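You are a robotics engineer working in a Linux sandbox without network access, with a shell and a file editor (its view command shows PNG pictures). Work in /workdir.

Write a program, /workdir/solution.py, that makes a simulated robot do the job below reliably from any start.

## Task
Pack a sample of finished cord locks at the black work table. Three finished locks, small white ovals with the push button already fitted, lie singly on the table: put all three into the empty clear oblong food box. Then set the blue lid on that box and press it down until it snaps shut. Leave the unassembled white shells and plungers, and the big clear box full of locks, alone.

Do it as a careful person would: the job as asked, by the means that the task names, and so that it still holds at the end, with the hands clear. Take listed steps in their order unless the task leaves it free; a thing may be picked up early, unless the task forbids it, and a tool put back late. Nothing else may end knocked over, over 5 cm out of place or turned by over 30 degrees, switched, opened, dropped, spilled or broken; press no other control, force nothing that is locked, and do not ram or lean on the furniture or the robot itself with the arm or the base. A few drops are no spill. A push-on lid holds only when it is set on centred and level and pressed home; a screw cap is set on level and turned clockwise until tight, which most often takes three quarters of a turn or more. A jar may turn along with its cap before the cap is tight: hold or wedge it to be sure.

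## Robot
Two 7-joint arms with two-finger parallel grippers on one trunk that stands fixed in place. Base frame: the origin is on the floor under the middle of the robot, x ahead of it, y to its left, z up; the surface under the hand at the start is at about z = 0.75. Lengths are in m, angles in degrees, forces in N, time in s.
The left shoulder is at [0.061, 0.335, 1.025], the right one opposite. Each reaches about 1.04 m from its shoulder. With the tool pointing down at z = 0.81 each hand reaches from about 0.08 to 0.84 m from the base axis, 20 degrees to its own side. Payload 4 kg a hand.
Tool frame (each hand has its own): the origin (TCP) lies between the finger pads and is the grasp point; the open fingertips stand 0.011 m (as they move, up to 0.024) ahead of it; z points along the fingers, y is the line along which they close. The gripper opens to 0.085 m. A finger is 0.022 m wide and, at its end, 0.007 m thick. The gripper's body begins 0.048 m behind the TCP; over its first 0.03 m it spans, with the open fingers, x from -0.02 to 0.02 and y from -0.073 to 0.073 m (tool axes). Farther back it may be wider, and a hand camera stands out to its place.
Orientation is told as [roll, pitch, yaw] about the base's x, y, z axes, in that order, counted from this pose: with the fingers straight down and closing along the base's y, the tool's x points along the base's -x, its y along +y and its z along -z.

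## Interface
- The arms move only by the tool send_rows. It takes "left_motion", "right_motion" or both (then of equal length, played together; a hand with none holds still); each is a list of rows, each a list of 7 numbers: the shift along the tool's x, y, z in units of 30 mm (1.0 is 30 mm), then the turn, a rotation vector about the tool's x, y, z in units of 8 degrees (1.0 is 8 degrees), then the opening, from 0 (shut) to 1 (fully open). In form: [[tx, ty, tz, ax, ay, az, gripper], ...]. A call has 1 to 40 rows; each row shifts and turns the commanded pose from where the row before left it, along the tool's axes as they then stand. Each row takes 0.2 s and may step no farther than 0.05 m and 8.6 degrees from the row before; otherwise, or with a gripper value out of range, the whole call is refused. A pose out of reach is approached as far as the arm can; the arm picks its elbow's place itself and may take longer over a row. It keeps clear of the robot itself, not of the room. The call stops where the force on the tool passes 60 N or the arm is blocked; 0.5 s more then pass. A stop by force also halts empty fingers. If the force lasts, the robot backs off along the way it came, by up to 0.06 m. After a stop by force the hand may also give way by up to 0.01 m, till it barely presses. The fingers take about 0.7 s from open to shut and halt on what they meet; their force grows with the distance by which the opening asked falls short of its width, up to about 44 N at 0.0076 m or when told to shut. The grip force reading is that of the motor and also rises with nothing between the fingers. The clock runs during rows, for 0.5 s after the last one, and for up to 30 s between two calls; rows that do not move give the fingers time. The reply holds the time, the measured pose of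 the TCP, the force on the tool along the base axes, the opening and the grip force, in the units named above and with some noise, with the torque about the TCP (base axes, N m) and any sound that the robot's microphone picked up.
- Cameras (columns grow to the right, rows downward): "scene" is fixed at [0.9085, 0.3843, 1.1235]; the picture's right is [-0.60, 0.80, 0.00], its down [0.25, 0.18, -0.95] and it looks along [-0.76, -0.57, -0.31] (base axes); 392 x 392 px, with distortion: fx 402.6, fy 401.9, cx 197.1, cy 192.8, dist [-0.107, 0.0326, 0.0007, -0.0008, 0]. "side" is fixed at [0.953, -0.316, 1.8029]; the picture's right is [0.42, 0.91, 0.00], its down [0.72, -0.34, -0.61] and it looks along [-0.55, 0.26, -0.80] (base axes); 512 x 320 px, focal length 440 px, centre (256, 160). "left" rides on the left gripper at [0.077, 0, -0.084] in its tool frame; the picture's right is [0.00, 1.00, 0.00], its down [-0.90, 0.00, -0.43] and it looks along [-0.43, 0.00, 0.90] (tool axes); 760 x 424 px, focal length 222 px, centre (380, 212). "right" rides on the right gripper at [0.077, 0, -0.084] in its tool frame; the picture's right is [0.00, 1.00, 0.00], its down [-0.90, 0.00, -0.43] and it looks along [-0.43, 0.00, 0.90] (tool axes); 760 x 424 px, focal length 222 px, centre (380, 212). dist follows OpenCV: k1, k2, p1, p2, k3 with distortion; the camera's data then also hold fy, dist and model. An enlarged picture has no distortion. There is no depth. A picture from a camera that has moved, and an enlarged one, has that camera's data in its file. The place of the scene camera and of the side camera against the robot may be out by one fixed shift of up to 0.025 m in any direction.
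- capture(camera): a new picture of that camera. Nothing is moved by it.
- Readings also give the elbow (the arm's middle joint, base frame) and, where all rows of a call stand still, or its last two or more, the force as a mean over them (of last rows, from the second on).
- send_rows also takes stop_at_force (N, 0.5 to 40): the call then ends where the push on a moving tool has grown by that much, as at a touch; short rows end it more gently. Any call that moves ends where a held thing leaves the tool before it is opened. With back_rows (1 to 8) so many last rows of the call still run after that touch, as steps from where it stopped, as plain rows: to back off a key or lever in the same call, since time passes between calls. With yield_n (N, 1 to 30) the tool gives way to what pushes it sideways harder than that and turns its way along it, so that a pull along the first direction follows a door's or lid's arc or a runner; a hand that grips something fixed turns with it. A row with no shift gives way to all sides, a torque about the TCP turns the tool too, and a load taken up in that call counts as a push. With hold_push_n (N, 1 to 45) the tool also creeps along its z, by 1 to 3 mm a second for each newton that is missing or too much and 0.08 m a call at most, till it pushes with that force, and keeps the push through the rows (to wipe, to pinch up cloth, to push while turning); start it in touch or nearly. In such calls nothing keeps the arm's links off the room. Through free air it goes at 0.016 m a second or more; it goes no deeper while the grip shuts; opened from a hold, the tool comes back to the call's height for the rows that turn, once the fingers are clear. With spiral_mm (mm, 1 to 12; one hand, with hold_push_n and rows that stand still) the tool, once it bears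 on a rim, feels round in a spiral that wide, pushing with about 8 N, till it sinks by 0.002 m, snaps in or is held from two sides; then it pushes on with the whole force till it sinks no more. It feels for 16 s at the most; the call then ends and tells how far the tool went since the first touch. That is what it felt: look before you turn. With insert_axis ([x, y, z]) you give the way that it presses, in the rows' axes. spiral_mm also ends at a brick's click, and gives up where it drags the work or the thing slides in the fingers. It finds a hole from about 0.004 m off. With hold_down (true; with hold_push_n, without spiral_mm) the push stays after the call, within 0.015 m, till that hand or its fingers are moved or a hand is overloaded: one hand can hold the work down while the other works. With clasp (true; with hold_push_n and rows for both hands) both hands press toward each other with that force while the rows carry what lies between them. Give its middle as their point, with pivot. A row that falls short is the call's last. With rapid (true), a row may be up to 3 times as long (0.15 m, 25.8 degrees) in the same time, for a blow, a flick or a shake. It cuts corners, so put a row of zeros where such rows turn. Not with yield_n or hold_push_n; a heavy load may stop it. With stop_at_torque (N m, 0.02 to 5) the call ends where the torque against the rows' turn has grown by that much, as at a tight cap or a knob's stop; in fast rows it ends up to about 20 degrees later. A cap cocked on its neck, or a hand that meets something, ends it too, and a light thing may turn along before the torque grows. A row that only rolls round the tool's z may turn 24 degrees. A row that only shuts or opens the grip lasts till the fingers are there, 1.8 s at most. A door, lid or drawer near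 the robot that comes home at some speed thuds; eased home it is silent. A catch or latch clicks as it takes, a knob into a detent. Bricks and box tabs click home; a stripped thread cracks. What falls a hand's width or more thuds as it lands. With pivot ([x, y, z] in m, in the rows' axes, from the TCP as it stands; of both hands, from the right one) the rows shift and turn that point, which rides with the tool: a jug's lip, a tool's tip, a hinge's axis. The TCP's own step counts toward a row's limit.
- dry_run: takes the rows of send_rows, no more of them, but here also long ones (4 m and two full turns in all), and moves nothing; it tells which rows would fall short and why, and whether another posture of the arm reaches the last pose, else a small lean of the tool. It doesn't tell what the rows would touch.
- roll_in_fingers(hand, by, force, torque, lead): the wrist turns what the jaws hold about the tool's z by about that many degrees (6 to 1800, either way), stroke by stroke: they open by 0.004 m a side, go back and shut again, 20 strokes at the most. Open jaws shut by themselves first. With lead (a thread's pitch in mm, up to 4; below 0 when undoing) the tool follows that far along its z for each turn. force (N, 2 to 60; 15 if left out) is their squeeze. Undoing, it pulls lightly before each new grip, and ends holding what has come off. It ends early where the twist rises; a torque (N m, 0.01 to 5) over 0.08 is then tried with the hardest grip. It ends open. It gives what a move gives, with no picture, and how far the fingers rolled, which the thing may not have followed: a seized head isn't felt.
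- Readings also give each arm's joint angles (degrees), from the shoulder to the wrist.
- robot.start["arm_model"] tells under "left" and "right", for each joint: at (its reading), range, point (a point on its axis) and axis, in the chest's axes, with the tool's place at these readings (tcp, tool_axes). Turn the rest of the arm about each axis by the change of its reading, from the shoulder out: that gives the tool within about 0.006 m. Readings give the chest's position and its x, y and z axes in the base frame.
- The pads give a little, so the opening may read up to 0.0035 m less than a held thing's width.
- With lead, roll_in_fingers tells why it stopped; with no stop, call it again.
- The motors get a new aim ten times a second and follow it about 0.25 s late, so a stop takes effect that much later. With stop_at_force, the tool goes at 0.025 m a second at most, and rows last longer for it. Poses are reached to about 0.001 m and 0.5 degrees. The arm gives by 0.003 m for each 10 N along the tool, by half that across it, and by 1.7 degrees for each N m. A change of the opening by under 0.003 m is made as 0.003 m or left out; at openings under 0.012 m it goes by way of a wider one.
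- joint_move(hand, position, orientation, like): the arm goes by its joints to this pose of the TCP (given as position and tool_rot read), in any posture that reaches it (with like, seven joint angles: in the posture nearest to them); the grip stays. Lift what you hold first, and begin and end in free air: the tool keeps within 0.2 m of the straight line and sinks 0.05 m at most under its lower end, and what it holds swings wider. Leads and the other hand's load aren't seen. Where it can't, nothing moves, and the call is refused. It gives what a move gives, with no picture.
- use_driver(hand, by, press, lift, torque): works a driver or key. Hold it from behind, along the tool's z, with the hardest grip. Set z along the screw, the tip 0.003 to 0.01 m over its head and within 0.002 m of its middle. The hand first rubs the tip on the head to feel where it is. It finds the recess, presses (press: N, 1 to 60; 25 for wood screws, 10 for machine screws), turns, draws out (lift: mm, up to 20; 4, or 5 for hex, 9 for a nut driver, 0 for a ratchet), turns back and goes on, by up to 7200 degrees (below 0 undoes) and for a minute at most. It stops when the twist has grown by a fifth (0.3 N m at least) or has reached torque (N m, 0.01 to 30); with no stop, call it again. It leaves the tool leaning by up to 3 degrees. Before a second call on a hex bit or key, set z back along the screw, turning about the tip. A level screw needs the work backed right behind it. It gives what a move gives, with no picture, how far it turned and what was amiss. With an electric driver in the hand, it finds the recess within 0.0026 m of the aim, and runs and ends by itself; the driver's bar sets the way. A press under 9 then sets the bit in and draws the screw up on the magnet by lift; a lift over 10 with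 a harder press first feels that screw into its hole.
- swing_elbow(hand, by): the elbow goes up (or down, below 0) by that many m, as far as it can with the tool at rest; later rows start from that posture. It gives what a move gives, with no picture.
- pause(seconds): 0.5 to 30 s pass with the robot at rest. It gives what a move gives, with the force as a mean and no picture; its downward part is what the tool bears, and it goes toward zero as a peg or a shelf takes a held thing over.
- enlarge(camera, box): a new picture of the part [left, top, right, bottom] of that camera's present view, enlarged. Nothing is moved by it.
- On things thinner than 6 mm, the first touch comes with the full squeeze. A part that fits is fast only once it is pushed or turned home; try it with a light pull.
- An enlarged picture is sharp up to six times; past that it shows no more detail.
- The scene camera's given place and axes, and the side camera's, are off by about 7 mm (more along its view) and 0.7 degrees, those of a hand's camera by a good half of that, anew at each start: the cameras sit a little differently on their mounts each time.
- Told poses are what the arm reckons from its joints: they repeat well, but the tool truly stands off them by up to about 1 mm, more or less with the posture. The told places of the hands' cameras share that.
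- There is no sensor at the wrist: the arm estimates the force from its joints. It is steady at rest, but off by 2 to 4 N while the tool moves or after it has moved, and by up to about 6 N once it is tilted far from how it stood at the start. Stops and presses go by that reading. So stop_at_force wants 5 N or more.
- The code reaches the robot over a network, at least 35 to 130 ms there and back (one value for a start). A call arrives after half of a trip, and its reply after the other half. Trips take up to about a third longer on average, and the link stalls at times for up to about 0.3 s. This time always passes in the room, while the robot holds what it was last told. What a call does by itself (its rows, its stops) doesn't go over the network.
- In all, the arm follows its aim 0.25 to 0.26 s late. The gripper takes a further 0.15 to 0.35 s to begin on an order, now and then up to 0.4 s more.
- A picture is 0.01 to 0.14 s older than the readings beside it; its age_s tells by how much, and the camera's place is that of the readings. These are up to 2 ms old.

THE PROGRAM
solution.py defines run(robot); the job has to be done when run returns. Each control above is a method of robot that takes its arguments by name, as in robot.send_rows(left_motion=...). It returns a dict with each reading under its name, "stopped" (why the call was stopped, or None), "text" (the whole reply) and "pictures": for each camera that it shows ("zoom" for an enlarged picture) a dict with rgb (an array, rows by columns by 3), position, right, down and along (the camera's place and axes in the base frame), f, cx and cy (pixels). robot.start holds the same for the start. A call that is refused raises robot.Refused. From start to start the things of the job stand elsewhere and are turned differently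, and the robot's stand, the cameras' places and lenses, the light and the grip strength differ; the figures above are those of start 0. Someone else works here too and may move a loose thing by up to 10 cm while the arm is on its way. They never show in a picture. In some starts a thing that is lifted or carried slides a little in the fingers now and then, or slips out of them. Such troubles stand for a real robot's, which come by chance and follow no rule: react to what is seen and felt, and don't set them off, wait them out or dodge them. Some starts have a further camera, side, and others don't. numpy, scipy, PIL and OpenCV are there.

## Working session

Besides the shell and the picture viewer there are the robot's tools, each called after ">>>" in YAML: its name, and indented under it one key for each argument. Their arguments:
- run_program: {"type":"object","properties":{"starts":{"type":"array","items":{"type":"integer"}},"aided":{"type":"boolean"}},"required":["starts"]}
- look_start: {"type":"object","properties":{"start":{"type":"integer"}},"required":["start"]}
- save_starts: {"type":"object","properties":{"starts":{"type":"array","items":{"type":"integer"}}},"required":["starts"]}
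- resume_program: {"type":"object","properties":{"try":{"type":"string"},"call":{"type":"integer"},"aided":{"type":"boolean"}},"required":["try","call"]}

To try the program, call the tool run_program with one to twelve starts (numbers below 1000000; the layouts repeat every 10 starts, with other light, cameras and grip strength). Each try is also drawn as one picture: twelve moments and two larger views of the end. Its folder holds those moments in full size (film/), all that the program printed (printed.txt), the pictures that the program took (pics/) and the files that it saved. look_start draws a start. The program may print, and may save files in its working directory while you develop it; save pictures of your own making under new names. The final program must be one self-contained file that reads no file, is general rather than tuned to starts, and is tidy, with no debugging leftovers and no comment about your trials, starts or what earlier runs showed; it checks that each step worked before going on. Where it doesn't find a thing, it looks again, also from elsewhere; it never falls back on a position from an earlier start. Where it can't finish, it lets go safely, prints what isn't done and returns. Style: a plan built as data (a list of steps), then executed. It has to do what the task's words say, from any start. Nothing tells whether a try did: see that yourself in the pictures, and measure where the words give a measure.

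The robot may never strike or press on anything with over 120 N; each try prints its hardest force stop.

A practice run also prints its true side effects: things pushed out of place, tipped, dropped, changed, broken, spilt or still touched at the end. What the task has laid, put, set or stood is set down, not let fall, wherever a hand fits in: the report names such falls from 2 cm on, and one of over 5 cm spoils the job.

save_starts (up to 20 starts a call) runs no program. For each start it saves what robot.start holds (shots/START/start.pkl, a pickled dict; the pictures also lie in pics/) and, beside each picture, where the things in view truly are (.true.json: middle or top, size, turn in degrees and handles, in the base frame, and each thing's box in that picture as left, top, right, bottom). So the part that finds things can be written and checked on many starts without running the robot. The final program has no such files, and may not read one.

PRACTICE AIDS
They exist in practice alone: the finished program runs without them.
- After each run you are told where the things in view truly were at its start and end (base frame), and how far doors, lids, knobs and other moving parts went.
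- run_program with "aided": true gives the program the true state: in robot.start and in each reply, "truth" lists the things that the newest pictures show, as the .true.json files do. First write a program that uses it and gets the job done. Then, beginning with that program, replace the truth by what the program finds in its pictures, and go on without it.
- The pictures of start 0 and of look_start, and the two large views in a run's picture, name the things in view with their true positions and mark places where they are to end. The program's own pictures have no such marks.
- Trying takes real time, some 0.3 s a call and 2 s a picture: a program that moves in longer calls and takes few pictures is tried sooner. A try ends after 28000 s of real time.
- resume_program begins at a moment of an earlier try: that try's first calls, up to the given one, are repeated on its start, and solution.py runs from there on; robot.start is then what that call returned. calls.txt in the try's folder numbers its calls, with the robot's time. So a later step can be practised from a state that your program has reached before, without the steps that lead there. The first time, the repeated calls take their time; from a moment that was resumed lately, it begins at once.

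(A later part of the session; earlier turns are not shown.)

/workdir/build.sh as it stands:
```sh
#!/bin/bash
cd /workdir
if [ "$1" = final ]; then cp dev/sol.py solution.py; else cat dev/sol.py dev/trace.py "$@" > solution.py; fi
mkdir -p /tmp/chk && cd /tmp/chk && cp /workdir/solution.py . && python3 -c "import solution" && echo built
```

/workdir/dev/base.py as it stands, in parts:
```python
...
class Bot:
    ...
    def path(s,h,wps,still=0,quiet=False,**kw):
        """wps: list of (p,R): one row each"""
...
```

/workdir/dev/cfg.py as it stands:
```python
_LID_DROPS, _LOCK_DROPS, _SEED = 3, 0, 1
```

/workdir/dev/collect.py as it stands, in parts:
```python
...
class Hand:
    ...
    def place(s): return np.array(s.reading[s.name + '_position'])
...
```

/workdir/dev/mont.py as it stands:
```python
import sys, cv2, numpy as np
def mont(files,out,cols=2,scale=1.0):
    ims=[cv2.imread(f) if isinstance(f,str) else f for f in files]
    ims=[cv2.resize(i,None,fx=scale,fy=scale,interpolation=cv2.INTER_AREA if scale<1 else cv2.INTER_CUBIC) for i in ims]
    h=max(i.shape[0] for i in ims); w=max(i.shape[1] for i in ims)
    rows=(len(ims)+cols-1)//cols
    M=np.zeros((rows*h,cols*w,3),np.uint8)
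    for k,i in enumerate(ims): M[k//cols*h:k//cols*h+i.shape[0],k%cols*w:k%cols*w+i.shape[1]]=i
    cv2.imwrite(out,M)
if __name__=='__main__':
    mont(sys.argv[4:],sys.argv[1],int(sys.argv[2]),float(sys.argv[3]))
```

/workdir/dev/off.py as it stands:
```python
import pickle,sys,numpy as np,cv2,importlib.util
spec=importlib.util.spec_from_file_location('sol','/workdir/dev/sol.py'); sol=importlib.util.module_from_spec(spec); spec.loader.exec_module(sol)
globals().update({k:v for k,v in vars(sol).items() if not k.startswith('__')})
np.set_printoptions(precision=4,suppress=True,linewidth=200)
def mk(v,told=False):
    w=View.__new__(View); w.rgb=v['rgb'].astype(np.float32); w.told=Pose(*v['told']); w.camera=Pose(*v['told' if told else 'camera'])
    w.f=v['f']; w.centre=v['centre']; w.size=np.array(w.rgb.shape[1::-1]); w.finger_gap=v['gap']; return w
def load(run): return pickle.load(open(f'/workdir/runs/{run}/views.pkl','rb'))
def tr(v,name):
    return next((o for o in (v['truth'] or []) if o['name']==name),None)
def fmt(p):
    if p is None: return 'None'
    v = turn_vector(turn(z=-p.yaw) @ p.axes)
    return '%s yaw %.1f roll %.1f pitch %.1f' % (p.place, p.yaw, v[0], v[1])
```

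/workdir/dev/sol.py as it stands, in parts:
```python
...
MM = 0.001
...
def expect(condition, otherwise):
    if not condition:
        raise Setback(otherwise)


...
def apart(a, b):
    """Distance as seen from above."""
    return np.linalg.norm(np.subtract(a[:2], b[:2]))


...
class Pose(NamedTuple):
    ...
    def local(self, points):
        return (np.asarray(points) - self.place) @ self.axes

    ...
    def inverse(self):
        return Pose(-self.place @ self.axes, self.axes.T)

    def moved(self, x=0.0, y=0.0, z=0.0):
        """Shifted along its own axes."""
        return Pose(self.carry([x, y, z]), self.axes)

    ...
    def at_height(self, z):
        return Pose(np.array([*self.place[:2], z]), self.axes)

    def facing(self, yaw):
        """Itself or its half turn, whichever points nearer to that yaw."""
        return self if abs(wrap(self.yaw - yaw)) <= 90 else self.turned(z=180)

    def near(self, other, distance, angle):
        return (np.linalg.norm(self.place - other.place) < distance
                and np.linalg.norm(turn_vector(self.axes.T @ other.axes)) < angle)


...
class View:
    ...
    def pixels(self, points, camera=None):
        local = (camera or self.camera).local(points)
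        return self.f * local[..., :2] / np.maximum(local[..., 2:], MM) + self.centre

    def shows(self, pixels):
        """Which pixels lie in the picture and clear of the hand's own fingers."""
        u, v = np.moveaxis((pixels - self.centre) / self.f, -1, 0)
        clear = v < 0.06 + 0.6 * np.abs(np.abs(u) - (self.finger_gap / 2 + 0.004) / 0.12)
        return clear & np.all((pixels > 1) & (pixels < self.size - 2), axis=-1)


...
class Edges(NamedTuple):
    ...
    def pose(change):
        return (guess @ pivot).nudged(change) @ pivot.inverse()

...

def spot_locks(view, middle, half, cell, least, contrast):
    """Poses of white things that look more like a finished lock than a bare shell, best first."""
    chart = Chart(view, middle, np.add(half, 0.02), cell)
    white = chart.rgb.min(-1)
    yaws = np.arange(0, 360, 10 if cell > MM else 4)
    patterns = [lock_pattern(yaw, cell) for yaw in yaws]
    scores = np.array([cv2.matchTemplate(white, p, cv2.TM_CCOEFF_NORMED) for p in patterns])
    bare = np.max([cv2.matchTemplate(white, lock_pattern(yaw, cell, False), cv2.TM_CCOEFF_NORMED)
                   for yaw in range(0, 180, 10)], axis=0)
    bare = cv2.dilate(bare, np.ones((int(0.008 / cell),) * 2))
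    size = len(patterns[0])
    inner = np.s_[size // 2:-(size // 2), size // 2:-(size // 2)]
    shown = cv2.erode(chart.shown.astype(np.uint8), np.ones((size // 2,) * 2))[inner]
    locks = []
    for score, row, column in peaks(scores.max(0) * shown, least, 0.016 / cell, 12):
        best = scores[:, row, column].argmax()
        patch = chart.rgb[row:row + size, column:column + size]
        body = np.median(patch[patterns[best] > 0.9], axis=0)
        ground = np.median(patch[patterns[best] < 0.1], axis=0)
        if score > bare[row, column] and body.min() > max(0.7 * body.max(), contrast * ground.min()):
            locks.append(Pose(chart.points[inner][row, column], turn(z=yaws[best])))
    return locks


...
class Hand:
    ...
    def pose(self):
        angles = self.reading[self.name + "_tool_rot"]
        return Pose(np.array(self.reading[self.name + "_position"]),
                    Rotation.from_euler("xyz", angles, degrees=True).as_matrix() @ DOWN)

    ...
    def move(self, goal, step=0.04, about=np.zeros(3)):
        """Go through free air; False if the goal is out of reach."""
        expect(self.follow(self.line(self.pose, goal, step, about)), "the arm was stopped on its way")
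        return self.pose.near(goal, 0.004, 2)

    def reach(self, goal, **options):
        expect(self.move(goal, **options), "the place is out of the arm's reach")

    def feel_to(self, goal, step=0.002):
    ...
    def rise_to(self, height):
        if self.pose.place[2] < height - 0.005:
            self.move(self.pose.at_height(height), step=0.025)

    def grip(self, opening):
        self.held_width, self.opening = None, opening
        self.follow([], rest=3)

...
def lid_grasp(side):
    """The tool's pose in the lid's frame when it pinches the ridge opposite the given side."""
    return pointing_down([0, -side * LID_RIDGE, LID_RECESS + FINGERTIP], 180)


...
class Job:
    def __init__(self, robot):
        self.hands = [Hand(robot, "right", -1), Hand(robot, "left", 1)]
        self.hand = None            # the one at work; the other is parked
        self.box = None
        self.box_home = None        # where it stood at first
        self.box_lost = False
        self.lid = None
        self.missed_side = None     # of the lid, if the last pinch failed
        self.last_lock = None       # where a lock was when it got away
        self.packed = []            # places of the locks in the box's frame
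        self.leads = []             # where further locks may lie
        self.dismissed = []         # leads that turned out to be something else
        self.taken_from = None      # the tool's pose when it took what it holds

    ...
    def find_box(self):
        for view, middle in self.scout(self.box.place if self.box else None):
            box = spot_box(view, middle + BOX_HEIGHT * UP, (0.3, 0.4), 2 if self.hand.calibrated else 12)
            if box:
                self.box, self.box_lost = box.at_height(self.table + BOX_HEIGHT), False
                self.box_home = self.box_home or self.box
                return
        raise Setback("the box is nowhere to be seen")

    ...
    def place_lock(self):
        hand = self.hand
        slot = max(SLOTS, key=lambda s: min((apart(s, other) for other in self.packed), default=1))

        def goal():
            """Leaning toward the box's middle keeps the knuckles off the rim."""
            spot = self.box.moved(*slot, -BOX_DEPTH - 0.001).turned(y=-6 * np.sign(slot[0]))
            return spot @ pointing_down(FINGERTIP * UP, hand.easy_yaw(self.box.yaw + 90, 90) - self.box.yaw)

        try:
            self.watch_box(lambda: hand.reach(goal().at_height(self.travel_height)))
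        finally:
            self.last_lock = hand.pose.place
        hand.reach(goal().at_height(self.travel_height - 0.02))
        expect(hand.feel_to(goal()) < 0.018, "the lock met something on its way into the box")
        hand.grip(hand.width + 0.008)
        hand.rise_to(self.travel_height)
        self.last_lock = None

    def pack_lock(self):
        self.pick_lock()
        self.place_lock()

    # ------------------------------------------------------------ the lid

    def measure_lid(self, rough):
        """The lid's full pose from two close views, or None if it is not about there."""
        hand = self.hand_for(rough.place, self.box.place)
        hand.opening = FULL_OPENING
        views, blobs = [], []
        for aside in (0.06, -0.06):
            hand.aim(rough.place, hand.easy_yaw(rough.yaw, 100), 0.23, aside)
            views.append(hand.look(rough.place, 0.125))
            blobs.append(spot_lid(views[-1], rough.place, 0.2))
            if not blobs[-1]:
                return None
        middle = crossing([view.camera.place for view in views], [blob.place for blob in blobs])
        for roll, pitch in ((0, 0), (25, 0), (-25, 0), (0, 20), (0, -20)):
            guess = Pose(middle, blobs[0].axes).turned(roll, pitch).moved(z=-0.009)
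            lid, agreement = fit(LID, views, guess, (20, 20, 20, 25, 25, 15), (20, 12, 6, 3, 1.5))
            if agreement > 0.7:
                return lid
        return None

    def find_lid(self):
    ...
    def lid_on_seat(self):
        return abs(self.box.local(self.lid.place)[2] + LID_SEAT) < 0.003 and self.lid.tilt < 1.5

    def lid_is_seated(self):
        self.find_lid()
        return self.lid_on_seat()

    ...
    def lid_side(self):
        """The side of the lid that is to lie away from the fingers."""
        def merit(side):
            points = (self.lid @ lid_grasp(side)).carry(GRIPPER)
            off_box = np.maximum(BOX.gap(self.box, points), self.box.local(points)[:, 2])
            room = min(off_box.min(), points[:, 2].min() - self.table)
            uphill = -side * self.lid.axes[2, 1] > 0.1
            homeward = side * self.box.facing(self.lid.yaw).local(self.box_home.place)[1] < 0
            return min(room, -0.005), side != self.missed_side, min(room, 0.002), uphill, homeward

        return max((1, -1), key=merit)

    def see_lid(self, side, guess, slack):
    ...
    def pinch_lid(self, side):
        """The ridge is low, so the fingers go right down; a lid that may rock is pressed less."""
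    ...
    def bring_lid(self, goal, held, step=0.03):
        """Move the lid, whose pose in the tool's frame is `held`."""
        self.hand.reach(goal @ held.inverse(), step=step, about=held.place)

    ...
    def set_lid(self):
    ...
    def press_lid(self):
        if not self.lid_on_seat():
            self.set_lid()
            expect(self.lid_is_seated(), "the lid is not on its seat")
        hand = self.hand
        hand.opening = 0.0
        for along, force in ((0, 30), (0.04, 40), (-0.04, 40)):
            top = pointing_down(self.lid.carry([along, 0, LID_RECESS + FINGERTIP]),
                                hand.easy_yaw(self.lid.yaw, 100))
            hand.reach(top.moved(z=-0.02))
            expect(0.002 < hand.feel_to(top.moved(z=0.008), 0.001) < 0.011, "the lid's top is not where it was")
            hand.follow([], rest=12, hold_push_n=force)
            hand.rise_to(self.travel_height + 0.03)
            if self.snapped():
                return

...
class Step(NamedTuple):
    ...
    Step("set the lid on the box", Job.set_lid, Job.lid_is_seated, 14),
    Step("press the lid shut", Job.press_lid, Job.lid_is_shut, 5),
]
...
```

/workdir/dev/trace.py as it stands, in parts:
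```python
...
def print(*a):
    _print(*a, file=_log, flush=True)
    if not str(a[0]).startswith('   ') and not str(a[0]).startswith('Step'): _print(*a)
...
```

View /workdir/dbg/glare.png

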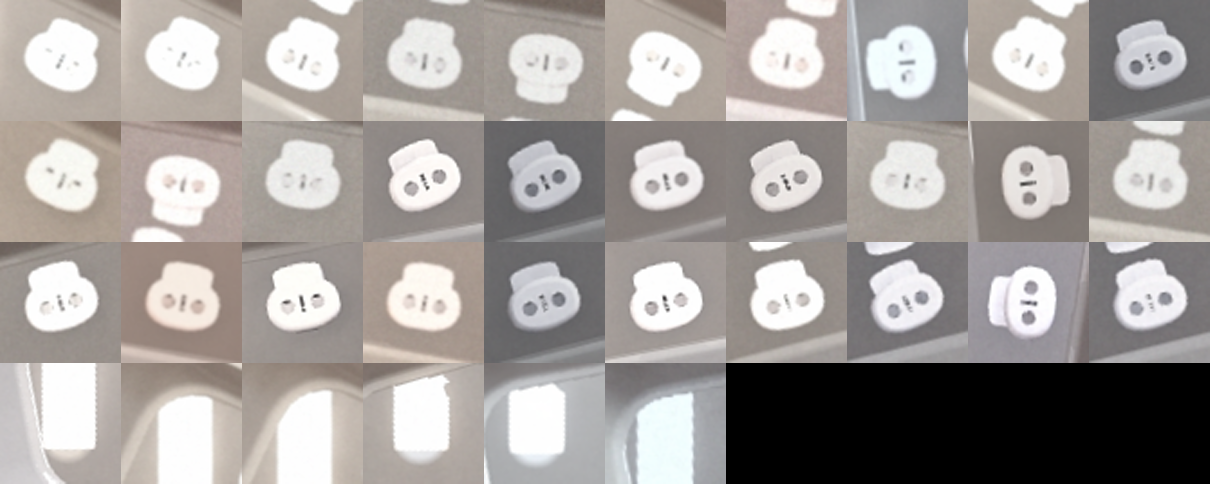

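```bash
cd /workdir; cp dev/sol.py dev/sol_v2.py; python3 - <<'EOF'
s=open('dev/sol.py').read()
def rep(a,b):
    global s
    assert s.count(a)==1,(s.count(a),a)
    s=s.replace(a,b)
rep('''def spot_locks(view, middle, half, cell, least, contrast):''','''def shows_holes(patch, pattern):
    """Whether a lock's holes show in a patch; a spot of glare has none."""
    inside = cv2.erode((pattern > 0.55).astype(np.uint8), np.ones((5, 5))) > 0
    seen, meant = patch.min(-1)[inside], pattern[inside]
    return np.cov(seen, meant)[0, 1] > 0.25 * seen.std() * meant.std()


def spot_locks(view, middle, half, cell, least, contrast):''')
rep('''        if score > bare[row, column] and body.min() > max(0.7 * body.max(), contrast * ground.min()):
''','''        bright = body.min() > max(0.7 * body.max(), contrast * ground.min())
        if bright and score > bare[row, column] and (coarse or shows_holes(patch, patterns[best])):
''')
rep('''    white = chart.rgb.min(-1)
    yaws = np.arange(0, 360, 10 if cell > MM else 4)
''','''    white, coarse = chart.rgb.min(-1), cell > MM
    yaws = np.arange(0, 360, 10 if coarse else 4)
''')
rep('''        expect(self.move(goal, **options), "the place is out of the arm's reach")
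''','''        expect(any(self.move(goal, **options) for _ in range(2)),
               "the place is out of the arm's reach")
''')
rep('''        self.box_home = None        # where it stood at first
''','''        self.box_home = None        # where it stood when the lid first came to it
''')
rep('''                self.box_home = self.box_home or self.box
                return
''','''                return
''')
rep('''            homeward = side * self.box.facing(self.lid.yaw).local(self.box_home.place)[1] < 0
''','''            homeward = side * self.box.facing(self.lid.yaw).local(home.place)[1] < 0
''')
rep('''        return max((1, -1), key=merit)
''','''        home = self.box_home or self.box
        return max((1, -1), key=merit)
''')
rep('''        finally:
            if not hand.held_width:
                self.lid = hand.pose @ lid_grasp(side).inverse()
        hand.rise_to(self.travel_height + 0.02)
''','''        finally:
            self.box_home = self.box_home or self.box
            if not hand.held_width:
                self.lid = hand.pose @ lid_grasp(side).inverse()
        hand.rise_to(self.travel_height + 0.02)

    def lid_home(self):
        """Where the seated lid would be if the box had not moved."""
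        return (self.box_home or self.box).facing(self.lid.yaw).at_height(self.lid.place[2])

    def box_is_home(self):
        return self.lid.near(self.lid_home(), 0.03, 20)

    def slide_box_home(self):
        """If the lid has shoved the box aside, draw it back by the lid."""
        if self.box_is_home():
            return
        self.reseat_lid()
        hand = self.hand
        self.pinch_lid(self.lid_side())
        try:
            self.bring_lid(self.lid_home(), hand.pose.inverse() @ self.lid, step=0.006)
        finally:
            hand.grip(0.026)
        hand.rise_to(self.travel_height + 0.02)
        self.box, self.lid = self.box_home, self.lid_home()
        self.find_lid()

    def reseat_lid(self):
        if not self.lid_is_seated():
            self.set_lid()
            expect(self.lid_is_seated(), "the lid is not on its seat")
''')
rep('''        if not self.lid_on_seat():
            self.set_lid()
            expect(self.lid_is_seated(), "the lid is not on its seat")
        hand = self.hand
        hand.opening = 0.0
''','''        if not self.lid_on_seat():
            self.reseat_lid()
        hand = self.hand
        hand.opening = 0.0
''')
rep('''    Step("press the lid shut"''','''    Step("see that the box is still in its place", Job.slide_box_home, Job.box_is_home, 4),
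    Step("press the lid shut"''')
open('dev/sol.py','w').write(s)
EOF
python3 dev/a_glare.py 2>&1 | head -30; echo "_LID_DROPS, _LOCK_DROPS, _SEED = 0, 3, 1" > dev/cfg.py; ./build.sh dev/cfg.py dev/drop.py
```

```text
True 87
[[  0.755    0.462   10.1579]
 [  0.7803   0.5182  18.8965]
 [  0.8519   0.6068  27.5041]
 [  0.9196   0.7593  69.2694]
 [  0.9536   0.8808  93.3166]
 [  0.965    0.9221 104.3069]]
False 0
Traceback (most recent call last):
  File "/workdir/dev/a_glare.py", line 33, in <module>
    r=np.array([x[1:4] for x in rows if x[0]==ok]); print(ok,len(r)); print(np.percentile(r,[0,2,10,50,90,100],axis=0))
                                                                            ~~~~~~~~~~~~~^^^^^^^^^^^^^^^^^^^^^^^^^^^^^
built
```

>>> run_program:
  starts: [30,31,32,33,34,35,36,37]
  aided: true

```text
start 30: the program ran to its end; ended at 585 s after 288 calls; force stops 0; side effects: none; picture: runs/027_start30/film.png
truly, at the start (base frame, m): finished cord lock middle [0.58, 0.03, 0.754], turned 90.0 degrees; lidded box middle [0.381, -0.09, 0.78], turned -170.0 degrees; finished cord lock middle [0.44, -0.23, 0.754], turned 90.0 degrees; finished cord lock middle [0.36, -0.21, 0.754], turned 90.0 degrees; lid middle [0.46, 0.121, 0.763], turned 90.0 degrees; cord lock button middle [0.447, -0.23, 0.754], slid to -0.0 (shut 0.0, open 0.004); bench scale tare button middle [0.584, -0.185, 0.769], slid to -0.0 (shut 0.0, open 0.002); cord lock button middle [0.587, 0.03, 0.754], slid to -0.0 (shut 0.0, open 0.004); cord lock button middle [0.367, -0.21, 0.754], slid to -0.0 (shut 0.0, open 0.004); parts scoop middle [0.648, -0.262, 0.771], turned -180.0 degrees; spring stock bag middle [0.622, -0.445, 0.761]; bench scale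 middle [0.67, -0.13, 0.759], turned -90.0 degrees; work lamp middle [0.83, 0.011, 0.978], turned 0.0 degrees; shell stock bag middle [0.619, -0.551, 0.766]; clear cup middle [0.755, -0.465, 0.785], turned 90.0 degrees
truly, at the end (base frame, m): finished cord lock middle [0.456, -0.056, 0.761], turned 121.0 degrees; lidded box middle [0.381, -0.09, 0.78], turned -170.0 degrees; finished cord lock middle [0.369, -0.087, 0.758], turned -6.0 degrees; finished cord lock middle [0.402, -0.102, 0.758], turned -171.0 degrees; spring stock bag middle [0.622, -0.445, 0.761]; shell stock bag middle [0.619, -0.551, 0.766]; cord lock button middle [0.403, -0.109, 0.758], slid to -0.0 (shut 0.0, open 0.004); lid middle [0.46, 0.121, 0.763], turned 90.0 degrees; cord lock button middle [0.368, -0.093, 0.758], slid to -0.0 (shut 0.0, open 0.004); bench scale tare button middle [0.584, -0.185, 0.769], slid to -0.0 (shut 0.0, open 0.002)
truly, parts that move: cord lock button slides from 0 (shut) to 4 (open) mm: -0 at the start, -0 to -0 on the way, -0 at the end; bench scale tare button slides from 0 (shut) to 2 (open) mm: -0 at the start, -0 to -0 on the way, -0 at the end; work lamp switch slides from 0 (shut) to 2 (open) mm: -0 at the start, -0 to -0 on the way, -0 at the end
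  DROPPED lock
  Setback: it slipped out of the fingers.
  DROPPED lock
  Setback: it slipped out of the fingers.
  DROPPED lock
  Setback: it slipped out of the fingers.
  Setback: no further finished lock is to be seen.
  Setback: no further finished lock is to be seen.
  Setback: no further finished lock is to be seen.
  Setback: no further finished lock is to be seen.
  Setback: no further finished lock is to be seen.
  Setback: no further finished lock is to be seen.
  Setback: no further finished lock is to be seen.
Not done: put lock 3 of 3 into the box.

start 31: the program ran to its end; ended at 139 s after 61 calls; force stops 0; side effects: none; picture: runs/027_start31/film.png
truly, at the start (base frame, m): finished cord lock middle [0.58, 0.08, 0.754], turned 90.0 degrees; lidded box middle [0.461, -0.016, 0.78], turned -81.0 degrees; finished cord lock middle [0.44, -0.18, 0.754], turned 90.0 degrees; finished cord lock middle [0.36, -0.16, 0.754], turned 90.0 degrees; lid middle [0.46, 0.171, 0.763], turned 90.0 degrees; cord lock button middle [0.587, 0.08, 0.754], slid to -0.0 (shut 0.0, open 0.004); cord lock button middle [0.447, -0.18, 0.754], slid to -0.0 (shut 0.0, open 0.004); cord lock button middle [0.367, -0.16, 0.754], slid to -0.0 (shut 0.0, open 0.004); bench scale tare button middle [0.584, -0.135, 0.769], slid to -0.0 (shut 0.0, open 0.002); work lamp middle [0.83, 0.061, 0.978], turned 0.0 degrees; parts scoop middle [0.648, -0.212, 0.771], turned -180.0 degrees; bench scale middle [0.67, -0.08, 0.759], turned -90.0 degrees
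truly, at the end (base frame, m): finished cord lock middle [0.44, -0.008, 0.758], turned 104.0 degrees; lidded box middle [0.461, -0.016, 0.78], turned -81.0 degrees; finished cord lock middle [0.45, -0.053, 0.758], turned -123.0 degrees; finished cord lock middle [0.474, -0.044, 0.758], turned -46.0 degrees; lid middle [0.46, 0.171, 0.763], turned 90.0 degrees; spring stock bag middle [0.622, -0.395, 0.761]; shell stock bag middle [0.619, -0.501, 0.766]
truly, parts that move: cord lock button slides from 0 (shut) to 4 (open) mm: -0 at the start, -0 to -0 on the way, -0 at the end; bench scale tare button slides from 0 (shut) to 2 (open) mm: -0 at the start, -0 to -0 on the way, -0 at the end; work lamp switch slides from 0 (shut) to 2 (open) mm: -0 at the start, -0 to -0 on the way, -0 at the end
  DROPPED lock
  Setback: it slipped out of the fingers.
  DROPPED lock
  Setback: it slipped out of the fingers.
  DROPPED lock
  Setback: it slipped out of the fingers.
Done: the locks are in the box and its lid has snapped shut.

start 32: the program ran to its end; ended at 266 s after 117 calls; force stops 0; side effects: none; picture: runs/027_start32/film.png
truly, at the start (base frame, m): finished cord lock middle [0.63, 0.13, 0.754], turned 90.0 degrees; lidded box middle [0.498, -0.001, 0.78], turned -92.0 degrees; finished cord lock middle [0.49, -0.13, 0.754], turned 90.0 degrees; finished cord lock middle [0.41, -0.11, 0.754], turned 90.0 degrees; cord lock button middle [0.497, -0.13, 0.754], slid to -0.0 (shut 0.0, open 0.004); cord lock button middle [0.417, -0.11, 0.754], slid to -0.0 (shut 0.0, open 0.004); bench scale tare button middle [0.634, -0.085, 0.769], slid to -0.0 (shut 0.0, open 0.002); spring stock bag middle [0.672, -0.345, 0.761]; parts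 scoop middle [0.698, -0.162, 0.771], turned -180.0 degrees; lid middle [0.51, 0.221, 0.763], turned 90.0 degrees; shell stock bag middle [0.669, -0.451, 0.766]; bench scale middle [0.72, -0.03, 0.759], turned -90.0 degrees; clear cup middle [0.805, -0.365, 0.785], turned 90.0 degrees; cord lock button middle [0.637, 0.13, 0.754], slid to -0.0 (shut 0.0, open 0.004)
truly, at the end (base frame, m): finished cord lock middle [0.51, -0.018, 0.758], turned 107.0 degrees; lidded box middle [0.5, 0.004, 0.78], turned -92.0 degrees; finished cord lock middle [0.515, 0.023, 0.758], turned -113.0 degrees; finished cord lock middle [0.485, 0.024, 0.758], turned 87.0 degrees; lid middle [0.51, 0.221, 0.763], turned 90.0 degrees; shell stock bag middle [0.669, -0.451, 0.766]
truly, parts that move: cord lock button slides from 0 (shut) to 4 (open) mm: -0 at the start, -0 to 3.6 on the way, -0 at the end; bench scale tare button slides from 0 (shut) to 2 (open) mm: -0 at the start, -0 to -0 on the way, -0 at the end; work lamp switch slides from 0 (shut) to 2 (open) mm: -0 at the start, -0 to -0 on the way, -0 at the end
  DROPPED lock
  Setback: it slipped out of the fingers.
  DROPPED lock
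  Setback: it slipped out of the fingers.
  DROPPED lock
  Setback: it slipped out of the fingers.
Done: the locks are in the box and its lid has snapped shut.

start 33: the program ran to its end; ended at 216 s after 100 calls; force stops 0; side effects: none; picture: runs/027_start33/film.png
truly, at the start (base frame, m): finished cord lock middle [0.63, 0.08, 0.754], turned 90.0 degrees; lidded box middle [0.541, -0.047, 0.78], turned -95.0 degrees; finished cord lock middle [0.49, -0.18, 0.754], turned 90.0 degrees; finished cord lock middle [0.41, -0.16, 0.754], turned 90.0 degrees; cord lock button middle [0.497, -0.18, 0.754], slid to -0.0 (shut 0.0, open 0.004); lid middle [0.51, 0.171, 0.763], turned 90.0 degrees; cord lock button middle [0.417, -0.16, 0.754], slid to -0.0 (shut 0.0, open 0.004); bench scale tare button middle [0.634, -0.135, 0.769], slid to -0.0 (shut 0.0, open 0.002); parts scoop middle [0.698, -0.212, 0.771], turned -180.0 degrees; cord lock button middle [0.637, 0.08, 0.754], slid to -0.0 (shut 0.0, open 0.004); spring stock bag middle [0.672, -0.395, 0.761]; bench scale middle [0.72, -0.08, 0.759], turned -90.0 degrees; work lamp middle [0.88, 0.061, 0.978], turned 0.0 degrees; shell stock bag middle [0.669, -0.501, 0.766]; clear cup middle [0.805, -0.415, 0.785], turned 90.0 degrees; purple cord bag middle [0.876, -0.267, 0.785]
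truly, at the end (base frame, m): finished cord lock middle [0.506, 0.006, 0.758], turned -8.0 degrees; lidded box middle [0.486, -0.009, 0.78], turned -96.0 degrees; finished cord lock middle [0.467, -0.044, 0.758], turned -49.0 degrees; finished cord lock middle [0.5, -0.03, 0.758], turned -94.0 degrees; lid middle [0.505, 0.171, 0.763], turned 87.0 degrees; spring stock bag middle [0.672, -0.395, 0.761]
truly, parts that move: cord lock button slides from 0 (shut) to 4 (open) mm: -0 at the start, -0 to 3.5 on the way, -0 at the end; bench scale tare button slides from 0 (shut) to 2 (open) mm: -0 at the start, -0 to -0 on the way, -0 at the end; work lamp switch slides from 0 (shut) to 2 (open) mm: -0 at the start, -0 to -0 on the way, -0 at the end
  DROPPED lock
  Setback: it slipped out of the fingers.
  DROPPED lock
  Setback: it slipped out of the fingers.
  DROPPED lock
  Setback: it slipped out of the fingers.
Done: the locks are in the box and its lid has snapped shut.

start 34: the program ran to its end; ended at 514 s after 278 calls; force stops 0; side effects: none; picture: runs/027_start34/film.png
truly, at the start (base frame, m): finished cord lock middle [0.58, 0.08, 0.754], turned 90.0 degrees; lidded box middle [0.423, -0.042, 0.78], turned 165.0 degrees; finished cord lock middle [0.44, -0.18, 0.754], turned 90.0 degrees; finished cord lock middle [0.36, -0.16, 0.754], turned 90.0 degrees; cord lock button middle [0.447, -0.18, 0.754], slid to -0.0 (shut 0.0, open 0.004); lid middle [0.46, 0.171, 0.763], turned 90.0 degrees; cord lock button middle [0.367, -0.16, 0.754], slid to -0.0 (shut 0.0, open 0.004); bench scale tare button middle [0.584, -0.135, 0.769], slid to -0.0 (shut 0.0, open 0.002); spring stock bag middle [0.622, -0.395, 0.761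]; parts scoop middle [0.648, -0.212, 0.771], turned -180.0 degrees; cord lock button middle [0.587, 0.08, 0.754], slid to -0.0 (shut 0.0, open 0.004); shell stock bag middle [0.619, -0.501, 0.766]; bench scale middle [0.67, -0.08, 0.759], turned -90.0 degrees; clear cup middle [0.755, -0.415, 0.785], turned 90.0 degrees
truly, at the end (base frame, m): finished cord lock middle [0.445, -0.032, 0.758], turned 164.0 degrees; lidded box middle [0.423, -0.042, 0.78], turned 165.0 degrees; finished cord lock middle [0.392, -0.147, 0.763], turned 77.0 degrees; finished cord lock middle [0.4, -0.051, 0.758], turned -17.0 degrees; lid middle [0.46, 0.171, 0.763], turned 90.0 degrees; spring stock bag middle [0.622, -0.395, 0.761]; shell stock bag middle [0.619, -0.501, 0.766]
truly, parts that move: cord lock button slides from 0 (shut) to 4 (open) mm: -0 at the start, -0 to -0 on the way, -0 at the end; bench scale tare button slides from 0 (shut) to 2 (open) mm: -0 at the start, -0 to -0 on the way, -0 at the end; work lamp switch slides from 0 (shut) to 2 (open) mm: -0 at the start, -0 to -0 on the way, -0 at the end
  DROPPED lock
  Setback: it slipped out of the fingers.
  DROPPED lock
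  Setback: it slipped out of the fingers.
  DROPPED lock
  Setback: it slipped out of the fingers.
  Setback: no further finished lock is to be seen.
  Setback: no further finished lock is to be seen.
  Setback: no further finished lock is to be seen.
  Setback: no further finished lock is to be seen.
  Setback: no further finished lock is to be seen.
  Setback: no further finished lock is to be seen.
  Setback: no further finished lock is to be seen.
Not done: put lock 3 of 3 into the box.

start 35: the program ran to its end; ended at 235 s after 116 calls; force stops 0; side effects: none; picture: runs/027_start35/film.png
truly, at the start (base frame, m): finished cord lock middle [0.63, 0.08, 0.754], turned 90.0 degrees; lidded box middle [0.485, -0.029, 0.78], turned 170.0 degrees; finished cord lock middle [0.49, -0.18, 0.754], turned 90.0 degrees; finished cord lock middle [0.41, -0.16, 0.754], turned 90.0 degrees; cord lock button middle [0.497, -0.18, 0.754], slid to -0.0 (shut 0.0, open 0.004); cord lock button middle [0.417, -0.16, 0.754], slid to -0.0 (shut 0.0, open 0.004); bench scale tare button middle [0.634, -0.135, 0.769], slid to -0.0 (shut 0.0, open 0.002); lid middle [0.51, 0.171, 0.763], turned 90.0 degrees; parts scoop middle [0.698, -0.212, 0.771], turned -180.0 degrees; spring stock bag middle [0.672, -0.395, 0.761]; bench scale middle [0.72, -0.08, 0.759], turned -90.0 degrees; cord lock button middle [0.637, 0.08, 0.754], slid to -0.0 (shut 0.0, open 0.004); shell stock bag middle [0.669, -0.501, 0.766]; clear cup middle [0.805, -0.415, 0.785], turned 90.0 degrees
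truly, at the end (base frame, m): finished cord lock middle [0.505, -0.017, 0.758], turned 171.0 degrees; lidded box middle [0.482, -0.028, 0.78], turned 170.0 degrees; finished cord lock middle [0.458, -0.037, 0.758], turned -31.0 degrees; finished cord lock middle [0.499, -0.045, 0.758], turned -11.0 degrees; lid middle [0.51, 0.171, 0.763], turned 90.0 degrees; spring stock bag middle [0.672, -0.395, 0.761]
truly, parts that move: cord lock button slides from 0 (shut) to 4 (open) mm: -0 at the start, -0 to -0 on the way, -0 at the end; bench scale tare button slides from 0 (shut) to 2 (open) mm: -0 at the start, -0 to -0 on the way, -0 at the end; work lamp switch slides from 0 (shut) to 2 (open) mm: -0 at the start, -0 to -0 on the way, -0 at the end
  DROPPED lock
  Setback: it slipped out of the fingers.
  DROPPED lock
  Setback: it slipped out of the fingers.
  DROPPED lock
  Setback: it slipped out of the fingers.
Done: the locks are in the box and its lid has snapped shut.

start 36: the program ran to its end; ended at 258 s after 130 calls; force stops 0; side effects: none; picture: runs/027_start36/film.png
truly, at the start (base frame, m): finished cord lock middle [0.63, 0.08, 0.754], turned 90.0 degrees; lidded box middle [0.446, -0.041, 0.78], turned -46.0 degrees; finished cord lock middle [0.49, -0.18, 0.754], turned 90.0 degrees; finished cord lock middle [0.41, -0.16, 0.754], turned 90.0 degrees; lid middle [0.51, 0.171, 0.763], turned 90.0 degrees; cord lock button middle [0.637, 0.08, 0.754], slid to -0.0 (shut 0.0, open 0.004); cord lock button middle [0.497, -0.18, 0.754], slid to -0.0 (shut 0.0, open 0.004); cord lock button middle [0.417, -0.16, 0.754], slid to -0.0 (shut 0.0, open 0.004); bench scale tare button middle [0.634, -0.135, 0.769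], slid to -0.0 (shut 0.0, open 0.002); parts scoop middle [0.698, -0.212, 0.771], turned -180.0 degrees; spring stock bag middle [0.672, -0.395, 0.761]; work lamp middle [0.88, 0.061, 0.978], turned 0.0 degrees; bench scale middle [0.72, -0.08, 0.759], turned -90.0 degrees; shell stock bag middle [0.669, -0.501, 0.766]
truly, at the end (base frame, m): finished cord lock middle [0.467, -0.041, 0.758], turned 120.0 degrees; lidded box middle [0.444, -0.038, 0.78], turned -46.0 degrees; finished cord lock middle [0.445, -0.059, 0.758], turned 46.0 degrees; finished cord lock middle [0.421, -0.033, 0.758], turned 155.0 degrees; lid middle [0.51, 0.171, 0.763], turned 90.0 degrees; spring stock bag middle [0.672, -0.395, 0.761]; shell stock bag middle [0.669, -0.501, 0.766]
truly, parts that move: cord lock button slides from 0 (shut) to 4 (open) mm: -0 at the start, -0 to 3.5 on the way, -0 at the end; bench scale tare button slides from 0 (shut) to 2 (open) mm: -0 at the start, -0 to -0 on the way, -0 at the end; work lamp switch slides from 0 (shut) to 2 (open) mm: -0 at the start, -0 to -0 on the way, -0 at the end
  DROPPED lock
  Setback: it slipped out of the fingers.
  DROPPED lock
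  Setback: it slipped out of the fingers.
  DROPPED lock
  Setback: it slipped out of the fingers.
Done: the locks are in the box and its lid has snapped shut.

start 37: the program ran to its end; ended at 227 s after 112 calls; force stops 0; side effects: none; picture: runs/027_start37/film.png
truly, at the start (base frame, m): finished cord lock middle [0.58, 0.08, 0.754], turned 90.0 degrees; lidded box middle [0.395, -0.053, 0.78], turned -170.0 degrees; finished cord lock middle [0.44, -0.18, 0.754], turned 90.0 degrees; finished cord lock middle [0.36, -0.16, 0.754], turned 90.0 degrees; cord lock button middle [0.447, -0.18, 0.754], slid to -0.0 (shut 0.0, open 0.004); bench scale tare button middle [0.584, -0.135, 0.769], slid to -0.0 (shut 0.0, open 0.002); cord lock button middle [0.367, -0.16, 0.754], slid to -0.0 (shut 0.0, open 0.004); parts scoop middle [0.648, -0.212, 0.771], turned -180.0 degrees; spring stock bag middle [0.622, -0.395, 0.761]; lid middle [0.46, 0.171, 0.763], turned 90.0 degrees; bench scale middle [0.67, -0.08, 0.759], turned -90.0 degrees; shell stock bag middle [0.619, -0.501, 0.766]; cord lock button middle [0.587, 0.08, 0.754], slid to -0.0 (shut 0.0, open 0.004); clear cup middle [0.755, -0.415, 0.785], turned 90.0 degrees; purple cord bag middle [0.826, -0.267, 0.785]; long lilac cord middle [0.824, -0.267, 0.778]
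truly, at the end (base frame, m): finished cord lock middle [0.442, -0.036, 0.758], turned 120.0 degrees; lidded box middle [0.396, -0.044, 0.78], turned -175.0 degrees; finished cord lock middle [0.376, -0.058, 0.758], turned 92.0 degrees; finished cord lock middle [0.416, -0.053, 0.758], turned -14.0 degrees; lid middle [0.46, 0.171, 0.763], turned 90.0 degrees; spring stock bag middle [0.622, -0.395, 0.761]; shell stock bag middle [0.619, -0.501, 0.766]
truly, parts that move: cord lock button slides from 0 (shut) to 4 (open) mm: -0 at the start, -0 to 3.6 on the way, -0 at the end; bench scale tare button slides from 0 (shut) to 2 (open) mm: -0 at the start, -0 to -0 on the way, -0 at the end
  DROPPED lock
  Setback: it slipped out of the fingers.
  DROPPED lock
  Setback: it slipped out of the fingers.
  DROPPED lock
  Setback: it slipped out of the fingers.
Done: the locks are in the box and its lid has snapped shut.
```

```bash
cd /workdir; grep -v "^     fit\|^    t" runs/027_start33/trace.txt | cut -c1-200 | head -70; python3 - <<'EOF'
import sys; sys.path.insert(0,'dev')
from off import *
from mont import mont
ims=[]
for run,p in (('027_start30',(0.456,-0.056,0.76)),('027_start34',(0.392,-0.147,0.76))):
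    vs=load(run); n=0
    for i,v in enumerate(vs):
        t=[o for o in v['truth'] or [] if o['name']=='finished cord lock' and apart(o['centre'],p)<0.004]
        if t and n<6:
            w=mk(v); u=w.pixels(np.array(p)); r=int(w.f*0.05/np.linalg.norm(w.camera.place-p))
            if not w.shows(u): continue
            print(run,i,v['t'],t[0],w.camera.place,w.f)
            im=cv2.getRectSubPix(v['rgb'],(2*r,2*r),tuple(map(float,u))); ims.append(cv2.resize(im[...,::-1],(250,250),interpolation=cv2.INTER_CUBIC)); n+=1
mont(ims,'dbg/a.png',6)
EOF
```

```text
Step: find the food box.
   calib right [ 0.6244 -2.4543 -3.6887] [-0.638   0.1172  0.4299] box [ 0.5412 -0.0462  0.8116] yaw 84.6 roll -0.0 pitch -0.0 [('lidded b', [0.541, -0.047, 0.78], -95.0, 0)]
   box [ 0.5411 -0.0463  0.8116] yaw 84.6 roll -0.0 pitch -0.0 [('lidded b', [0.541, -0.047, 0.78], -95.0, 0)]
   packed [] [('finished', [0.63, 0.08, 0.754], 90.0, 90), ('finished', [0.49, -0.18, 0.754], 90.0, 90), ('finished', [0.41, -0.16, 0.754], 90.0, 90)]
Step: put lock 1 of 3 into the box.
   lock [ 0.4105 -0.1595  0.7546] yaw 0.0 roll 0.0 pitch 0.0 grasp yaw 0 entry [0.    0.    0.021] [('finished', [0.63, 0.08, 0.754], 90.0, 90), ('finished', [0.49, -0.18, 0.754], 90.0, 90), ('finishe
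   felt 0.2 mm short t 38.7 [ 0.4106 -0.1594  0.7754] [-2.0, -0.1, 0.7]
   grip 0.012 -> 0.024 20.9 [-1.9, -0.1, 0.6]
  DROPPED lock
  Setback: it slipped out of the fingers.
   grip 0.024 -> 0.0237 0.0 [-0.4, -0.4, 0.6]
   box [ 0.486  -0.0064  0.8119] yaw 84.0 roll 0.0 pitch -0.0 [('lidded b', [0.486, -0.007, 0.78], -96.0, 0)]
   packed [] [('finished', [0.63, 0.08, 0.754], 90.0, 90), ('finished', [0.49, -0.18, 0.754], 90.0, 90), ('finished', [0.38, -0.157, 0.754], 131.0, 90)]
   box [ 0.4859 -0.0065  0.8117] yaw 84.0 roll 0.0 pitch -0.0 [('lidded b', [0.486, -0.007, 0.78], -96.0, 0)]
   packed [] [('finished', [0.63, 0.08, 0.754], 90.0, 90), ('finished', [0.49, -0.18, 0.754], 90.0, 90), ('finished', [0.38, -0.157, 0.754], 131.0, 90)]
   lock [ 0.49   -0.1795  0.7546] yaw 0.0 roll 0.0 pitch 0.0 grasp yaw 0 entry [0.     0.     0.0211] [('finished', [0.63, 0.08, 0.754], 90.0, 90), ('finished', [0.49, -0.18, 0.754], 90.0, 90), ('fini
   felt 0.7 mm short t 73.6 [ 0.4902 -0.1789  0.7759] [-1.9, 0.3, 2.5]
   grip 0.012 -> 0.024 20.9 [-2.0, 0.2, 3.0]
  DROPPED lock
  Setback: it slipped out of the fingers.
   grip 0.024 -> 0.0237 0.0 [-1.4, -1.2, 1.7]
   box [ 0.4858 -0.0065  0.8117] yaw 84.0 roll 0.0 pitch -0.0 [('lidded b', [0.486, -0.007, 0.78], -96.0, 0)]
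   packed [[-0.037, 0.015, -0.053]] [('finished', [0.63, 0.08, 0.754], 90.0, 90), ('finished', [0.468, -0.042, 0.758], -48.0, 90), ('finished', [0.38, -0.157, 0.754], 131.0, 90)]
Step: put lock 2 of 3 into the box.
   calib left [ 3.07    3.6653 -3.8126] [ 0.2121 -0.1438 -0.2203] box [ 0.4859 -0.0075  0.8113] yaw 84.0 roll 0.0 pitch -0.0 [('lidded b', [0.486, -0.007, 0.78], -96.0, 0)]
   lock [0.63   0.0795 0.7546] yaw 0.0 roll 0.0 pitch 0.0 grasp yaw 0 entry [0.     0.     0.0207] [('finished', [0.63, 0.08, 0.754], 90.0, 90), ('finished', [0.468, -0.042, 0.758], -48.0, 90), ('fini
   felt 1.0 mm short t 120.4 [0.6294 0.0787 0.7751] [-1.0, 0.7, -0.4]
   grip 0.012 -> 0.024 20.7 [-0.8, 0.6, -0.1]
  DROPPED lock
  Setback: it slipped out of the fingers.
   grip 0.024 -> 0.024 0.1 [-0.5, 1.5, 0.1]
   box [ 0.4857 -0.0072  0.8113] yaw 84.0 roll 0.0 pitch -0.0 [('lidded b', [0.486, -0.007, 0.78], -96.0, 0)]
   packed [[-0.037, 0.014, -0.053]] [('finished', [0.561, 0.094, 0.754], -175.0, 90), ('finished', [0.468, -0.042, 0.758], -48.0, 90), ('finished', [0.38, -0.157, 0.754], 131.0, 90)]
   box [ 0.4859 -0.0074  0.8114] yaw 84.0 roll 0.0 pitch -0.0 [('lidded b', [0.486, -0.007, 0.78], -96.0, 0)]
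   packed [[-0.037, 0.014, -0.053]] [('finished', [0.561, 0.094, 0.754], -175.0, 90), ('finished', [0.468, -0.042, 0.758], -48.0, 90), ('finished', [0.38, -0.157, 0.754], 131.0, 90)]
   lock [0.561  0.094  0.7544] yaw -84.0 roll 0.0 pitch 0.0 grasp yaw 6 entry [0.0159 0.0017 0.021 ] [('finished', [0.561, 0.094, 0.754], -175.0, 90), ('finished', [0.468, -0.042, 0.758], -48.0, 90), 
   felt 0.5 mm short t 148.3 [0.5774 0.0957 0.7752] [-1.1, 0.8, 2.3]
   felt 0.4 mm short t 150.9 [0.5642 0.0946 0.7753] [-0.4, 0.8, 1.6]
   grip 0.012 -> 0.0184 20.3 [-0.4, 1.0, 1.8]
   box [ 0.4866 -0.0073  0.8113] yaw 83.9 roll 0.0 pitch -0.0 [('lidded b', [0.486, -0.007, 0.78], -96.0, 0)]
   felt 2.6 mm short t 167.3 [0.5033 0.0064 0.7801] [-1.7, 1.0, 4.3]
   grip 0.026 -> 0.0259 0.1 [0.2, 0.2, 4.2]
   box [ 0.4856 -0.0091  0.8113] yaw 83.8 roll 0.0 pitch -0.0 [('lidded b', [0.486, -0.009, 0.78], -96.0, 0)]
   packed [[0.017, -0.019, -0.053], [-0.037, 0.015, -0.053]] [('finished', [0.506, 0.006, 0.758], -8.0, 90), ('finished', [0.467, -0.044, 0.758], -49.0, 90), ('finished', [0.38, -0.157, 0.754], 131.0,
Step: put lock 3 of 3 into the box.
   lock [ 0.38   -0.1575  0.7543] yaw 40.0 roll 0.0 pitch 0.0 grasp yaw 40 entry [0.    0.    0.021] [('finished', [0.506, 0.006, 0.758], -8.0, 90), ('finished', [0.467, -0.044, 0.758], -49.0, 90), ('
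   felt 0.5 mm short t 189.5 [ 0.38   -0.1572  0.7757] [-1.6, 2.6, 1.2]
   grip 0.012 -> 0.024 21.0 [-1.5, 2.6, 1.6]
   box [ 0.4866 -0.0091  0.8112] yaw 83.8 roll 0.0 pitch -0.0 [('lidded b', [0.486, -0.009, 0.78], -96.0, 0)]
   felt 3.3 mm short t 204.2 [ 0.4996 -0.0277  0.7809] [-2.0, 1.9, 2.3]
   grip 0.032 -> 0.032 0.0 [-1.8, 1.7, 1.7]
   box [ 0.4856 -0.0092  0.8113] yaw 83.8 roll 0.0 pitch -0.0 [('lidded b', [0.486, -0.009, 0.78], -96.0, 0)]
   packed [[-0.02, -0.016, -0.053], [0.017, -0.019, -0.053], [-0.037, 0.015, -0.053]] [('finished', [0.506, 0.006, 0.758], -8.0, 90), ('finished', [0.467, -0.044, 0.758], -49.0, 90), ('finished', [0.5
Done: the locks are in the box and its lid has snapped shut.
027_start30 17 124.1 {'name': 'finished cord lock', 'centre': [0.456, -0.056, 0.761], 'size': [0.024, 0.007, 0.017], 'yaw': 121.0, 'tilt': 137, 'foot_top_z': [0.752, 0.771]} [ 0.3722 -0.1118  1.0243] 408.1
027_start30 18 128.2 {'name': 'finished cord lock', 'centre': [0.456, -0.056, 0.761], 'size': [0.024, 0.007, 0.017], 'yaw': 121.0, 'tilt': 137, 'foot_top_z': [0.752, 0.771]} [ 0.405  -0.0986  1.0228] 406.3
027_start30 19 133.2 {'name': 'finished cord lock', 'centre': [0.456, -0.056, 0.761], 'size': [0.024, 0.007, 0.017], 'yaw': 121.0, 'tilt': 137, 'foot_top_z': [0.752, 0.771]} [ 0.4428 -0.0662  1.1028] 222.3
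027_start30 20 137.0 {'name': 'finished cord lock', 'centre': [0.456, -0.056, 0.761], 'size': [0.024, 0.007, 0.017], 'yaw': 121.0, 'tilt': 137, 'foot_top_z': [0.752, 0.771]} [ 0.4775 -0.0744  1.1029] 222.3
027_start30 22 161.8 {'name': 'finished cord lock', 'centre': [0.456, -0.056, 0.761], 'size': [0.024, 0.007, 0.017], 'yaw': 121.0, 'tilt': 137, 'foot_top_z': [0.752, 0.771]} [ 0.379  -0.028   0.9501] 320.6
027_start30 23 173.3 {'name': 'finished cord lock', 'centre': [0.456, -0.056, 0.761], 'size': [0.024, 0.007, 0.017], 'yaw': 121.0, 'tilt': 137, 'foot_top_z': [0.751, 0.77]} [ 0.3768 -0.0669  1.0072] 397.7
027_start34 11 72.3 {'name': 'finished cord lock', 'centre': [0.392, -0.147, 0.763], 'size': [0.024, 0.007, 0.017], 'yaw': 77.0, 'tilt': 175, 'foot_top_z': [0.754, 0.773]} [ 0.4019 -0.0282  1.007 ] 392.8
027_start34 12 76.3 {'name': 'finished cord lock', 'centre': [0.392, -0.147, 0.763], 'size': [0.024, 0.007, 0.017], 'yaw': 77.0, 'tilt': 175, 'foot_top_z': [0.754, 0.773]} [ 0.4353 -0.0222  1.0067] 392.8
027_start34 13 85.0 {'name': 'finished cord lock', 'centre': [0.392, -0.147, 0.763], 'size': [0.024, 0.007, 0.017], 'yaw': 77.0, 'tilt': 175, 'foot_top_z': [0.754, 0.773]} [ 0.4458 -0.0377  1.0591] 422.7
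027_start34 15 91.4 {'name': 'finished cord lock', 'centre': [0.392, -0.147, 0.763], 'size': [0.024, 0.007, 0.017], 'yaw': 77.0, 'tilt': 175, 'foot_top_z': [0.754, 0.773]} [ 0.4257 -0.0655  1.0112] 371.1
027_start34 16 95.0 {'name': 'finished cord lock', 'centre': [0.392, -0.147, 0.763], 'size': [0.024, 0.007, 0.017], 'yaw': 77.0, 'tilt': 175, 'foot_top_z': [0.754, 0.773]} [ 0.3988 -0.05    1.062 ] 426.5
027_start34 18 118.2 {'name': 'finished cord lock', 'centre': [0.392, -0.147, 0.763], 'size': [0.024, 0.007, 0.017], 'yaw': 77.0, 'tilt': 175, 'foot_top_z': [0.754, 0.773]} [ 0.4434 -0.0458  1.0114] 401.1
```

View /workdir/dbg/a.png

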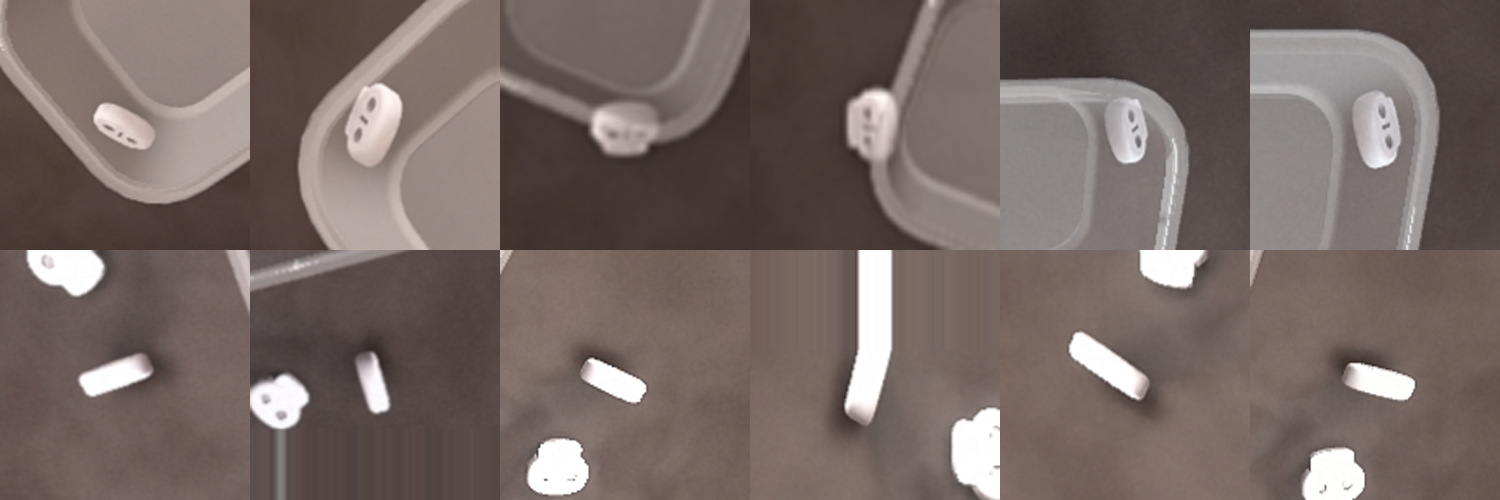

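```bash
cd /workdir; ./build.sh
```

```text
built
```

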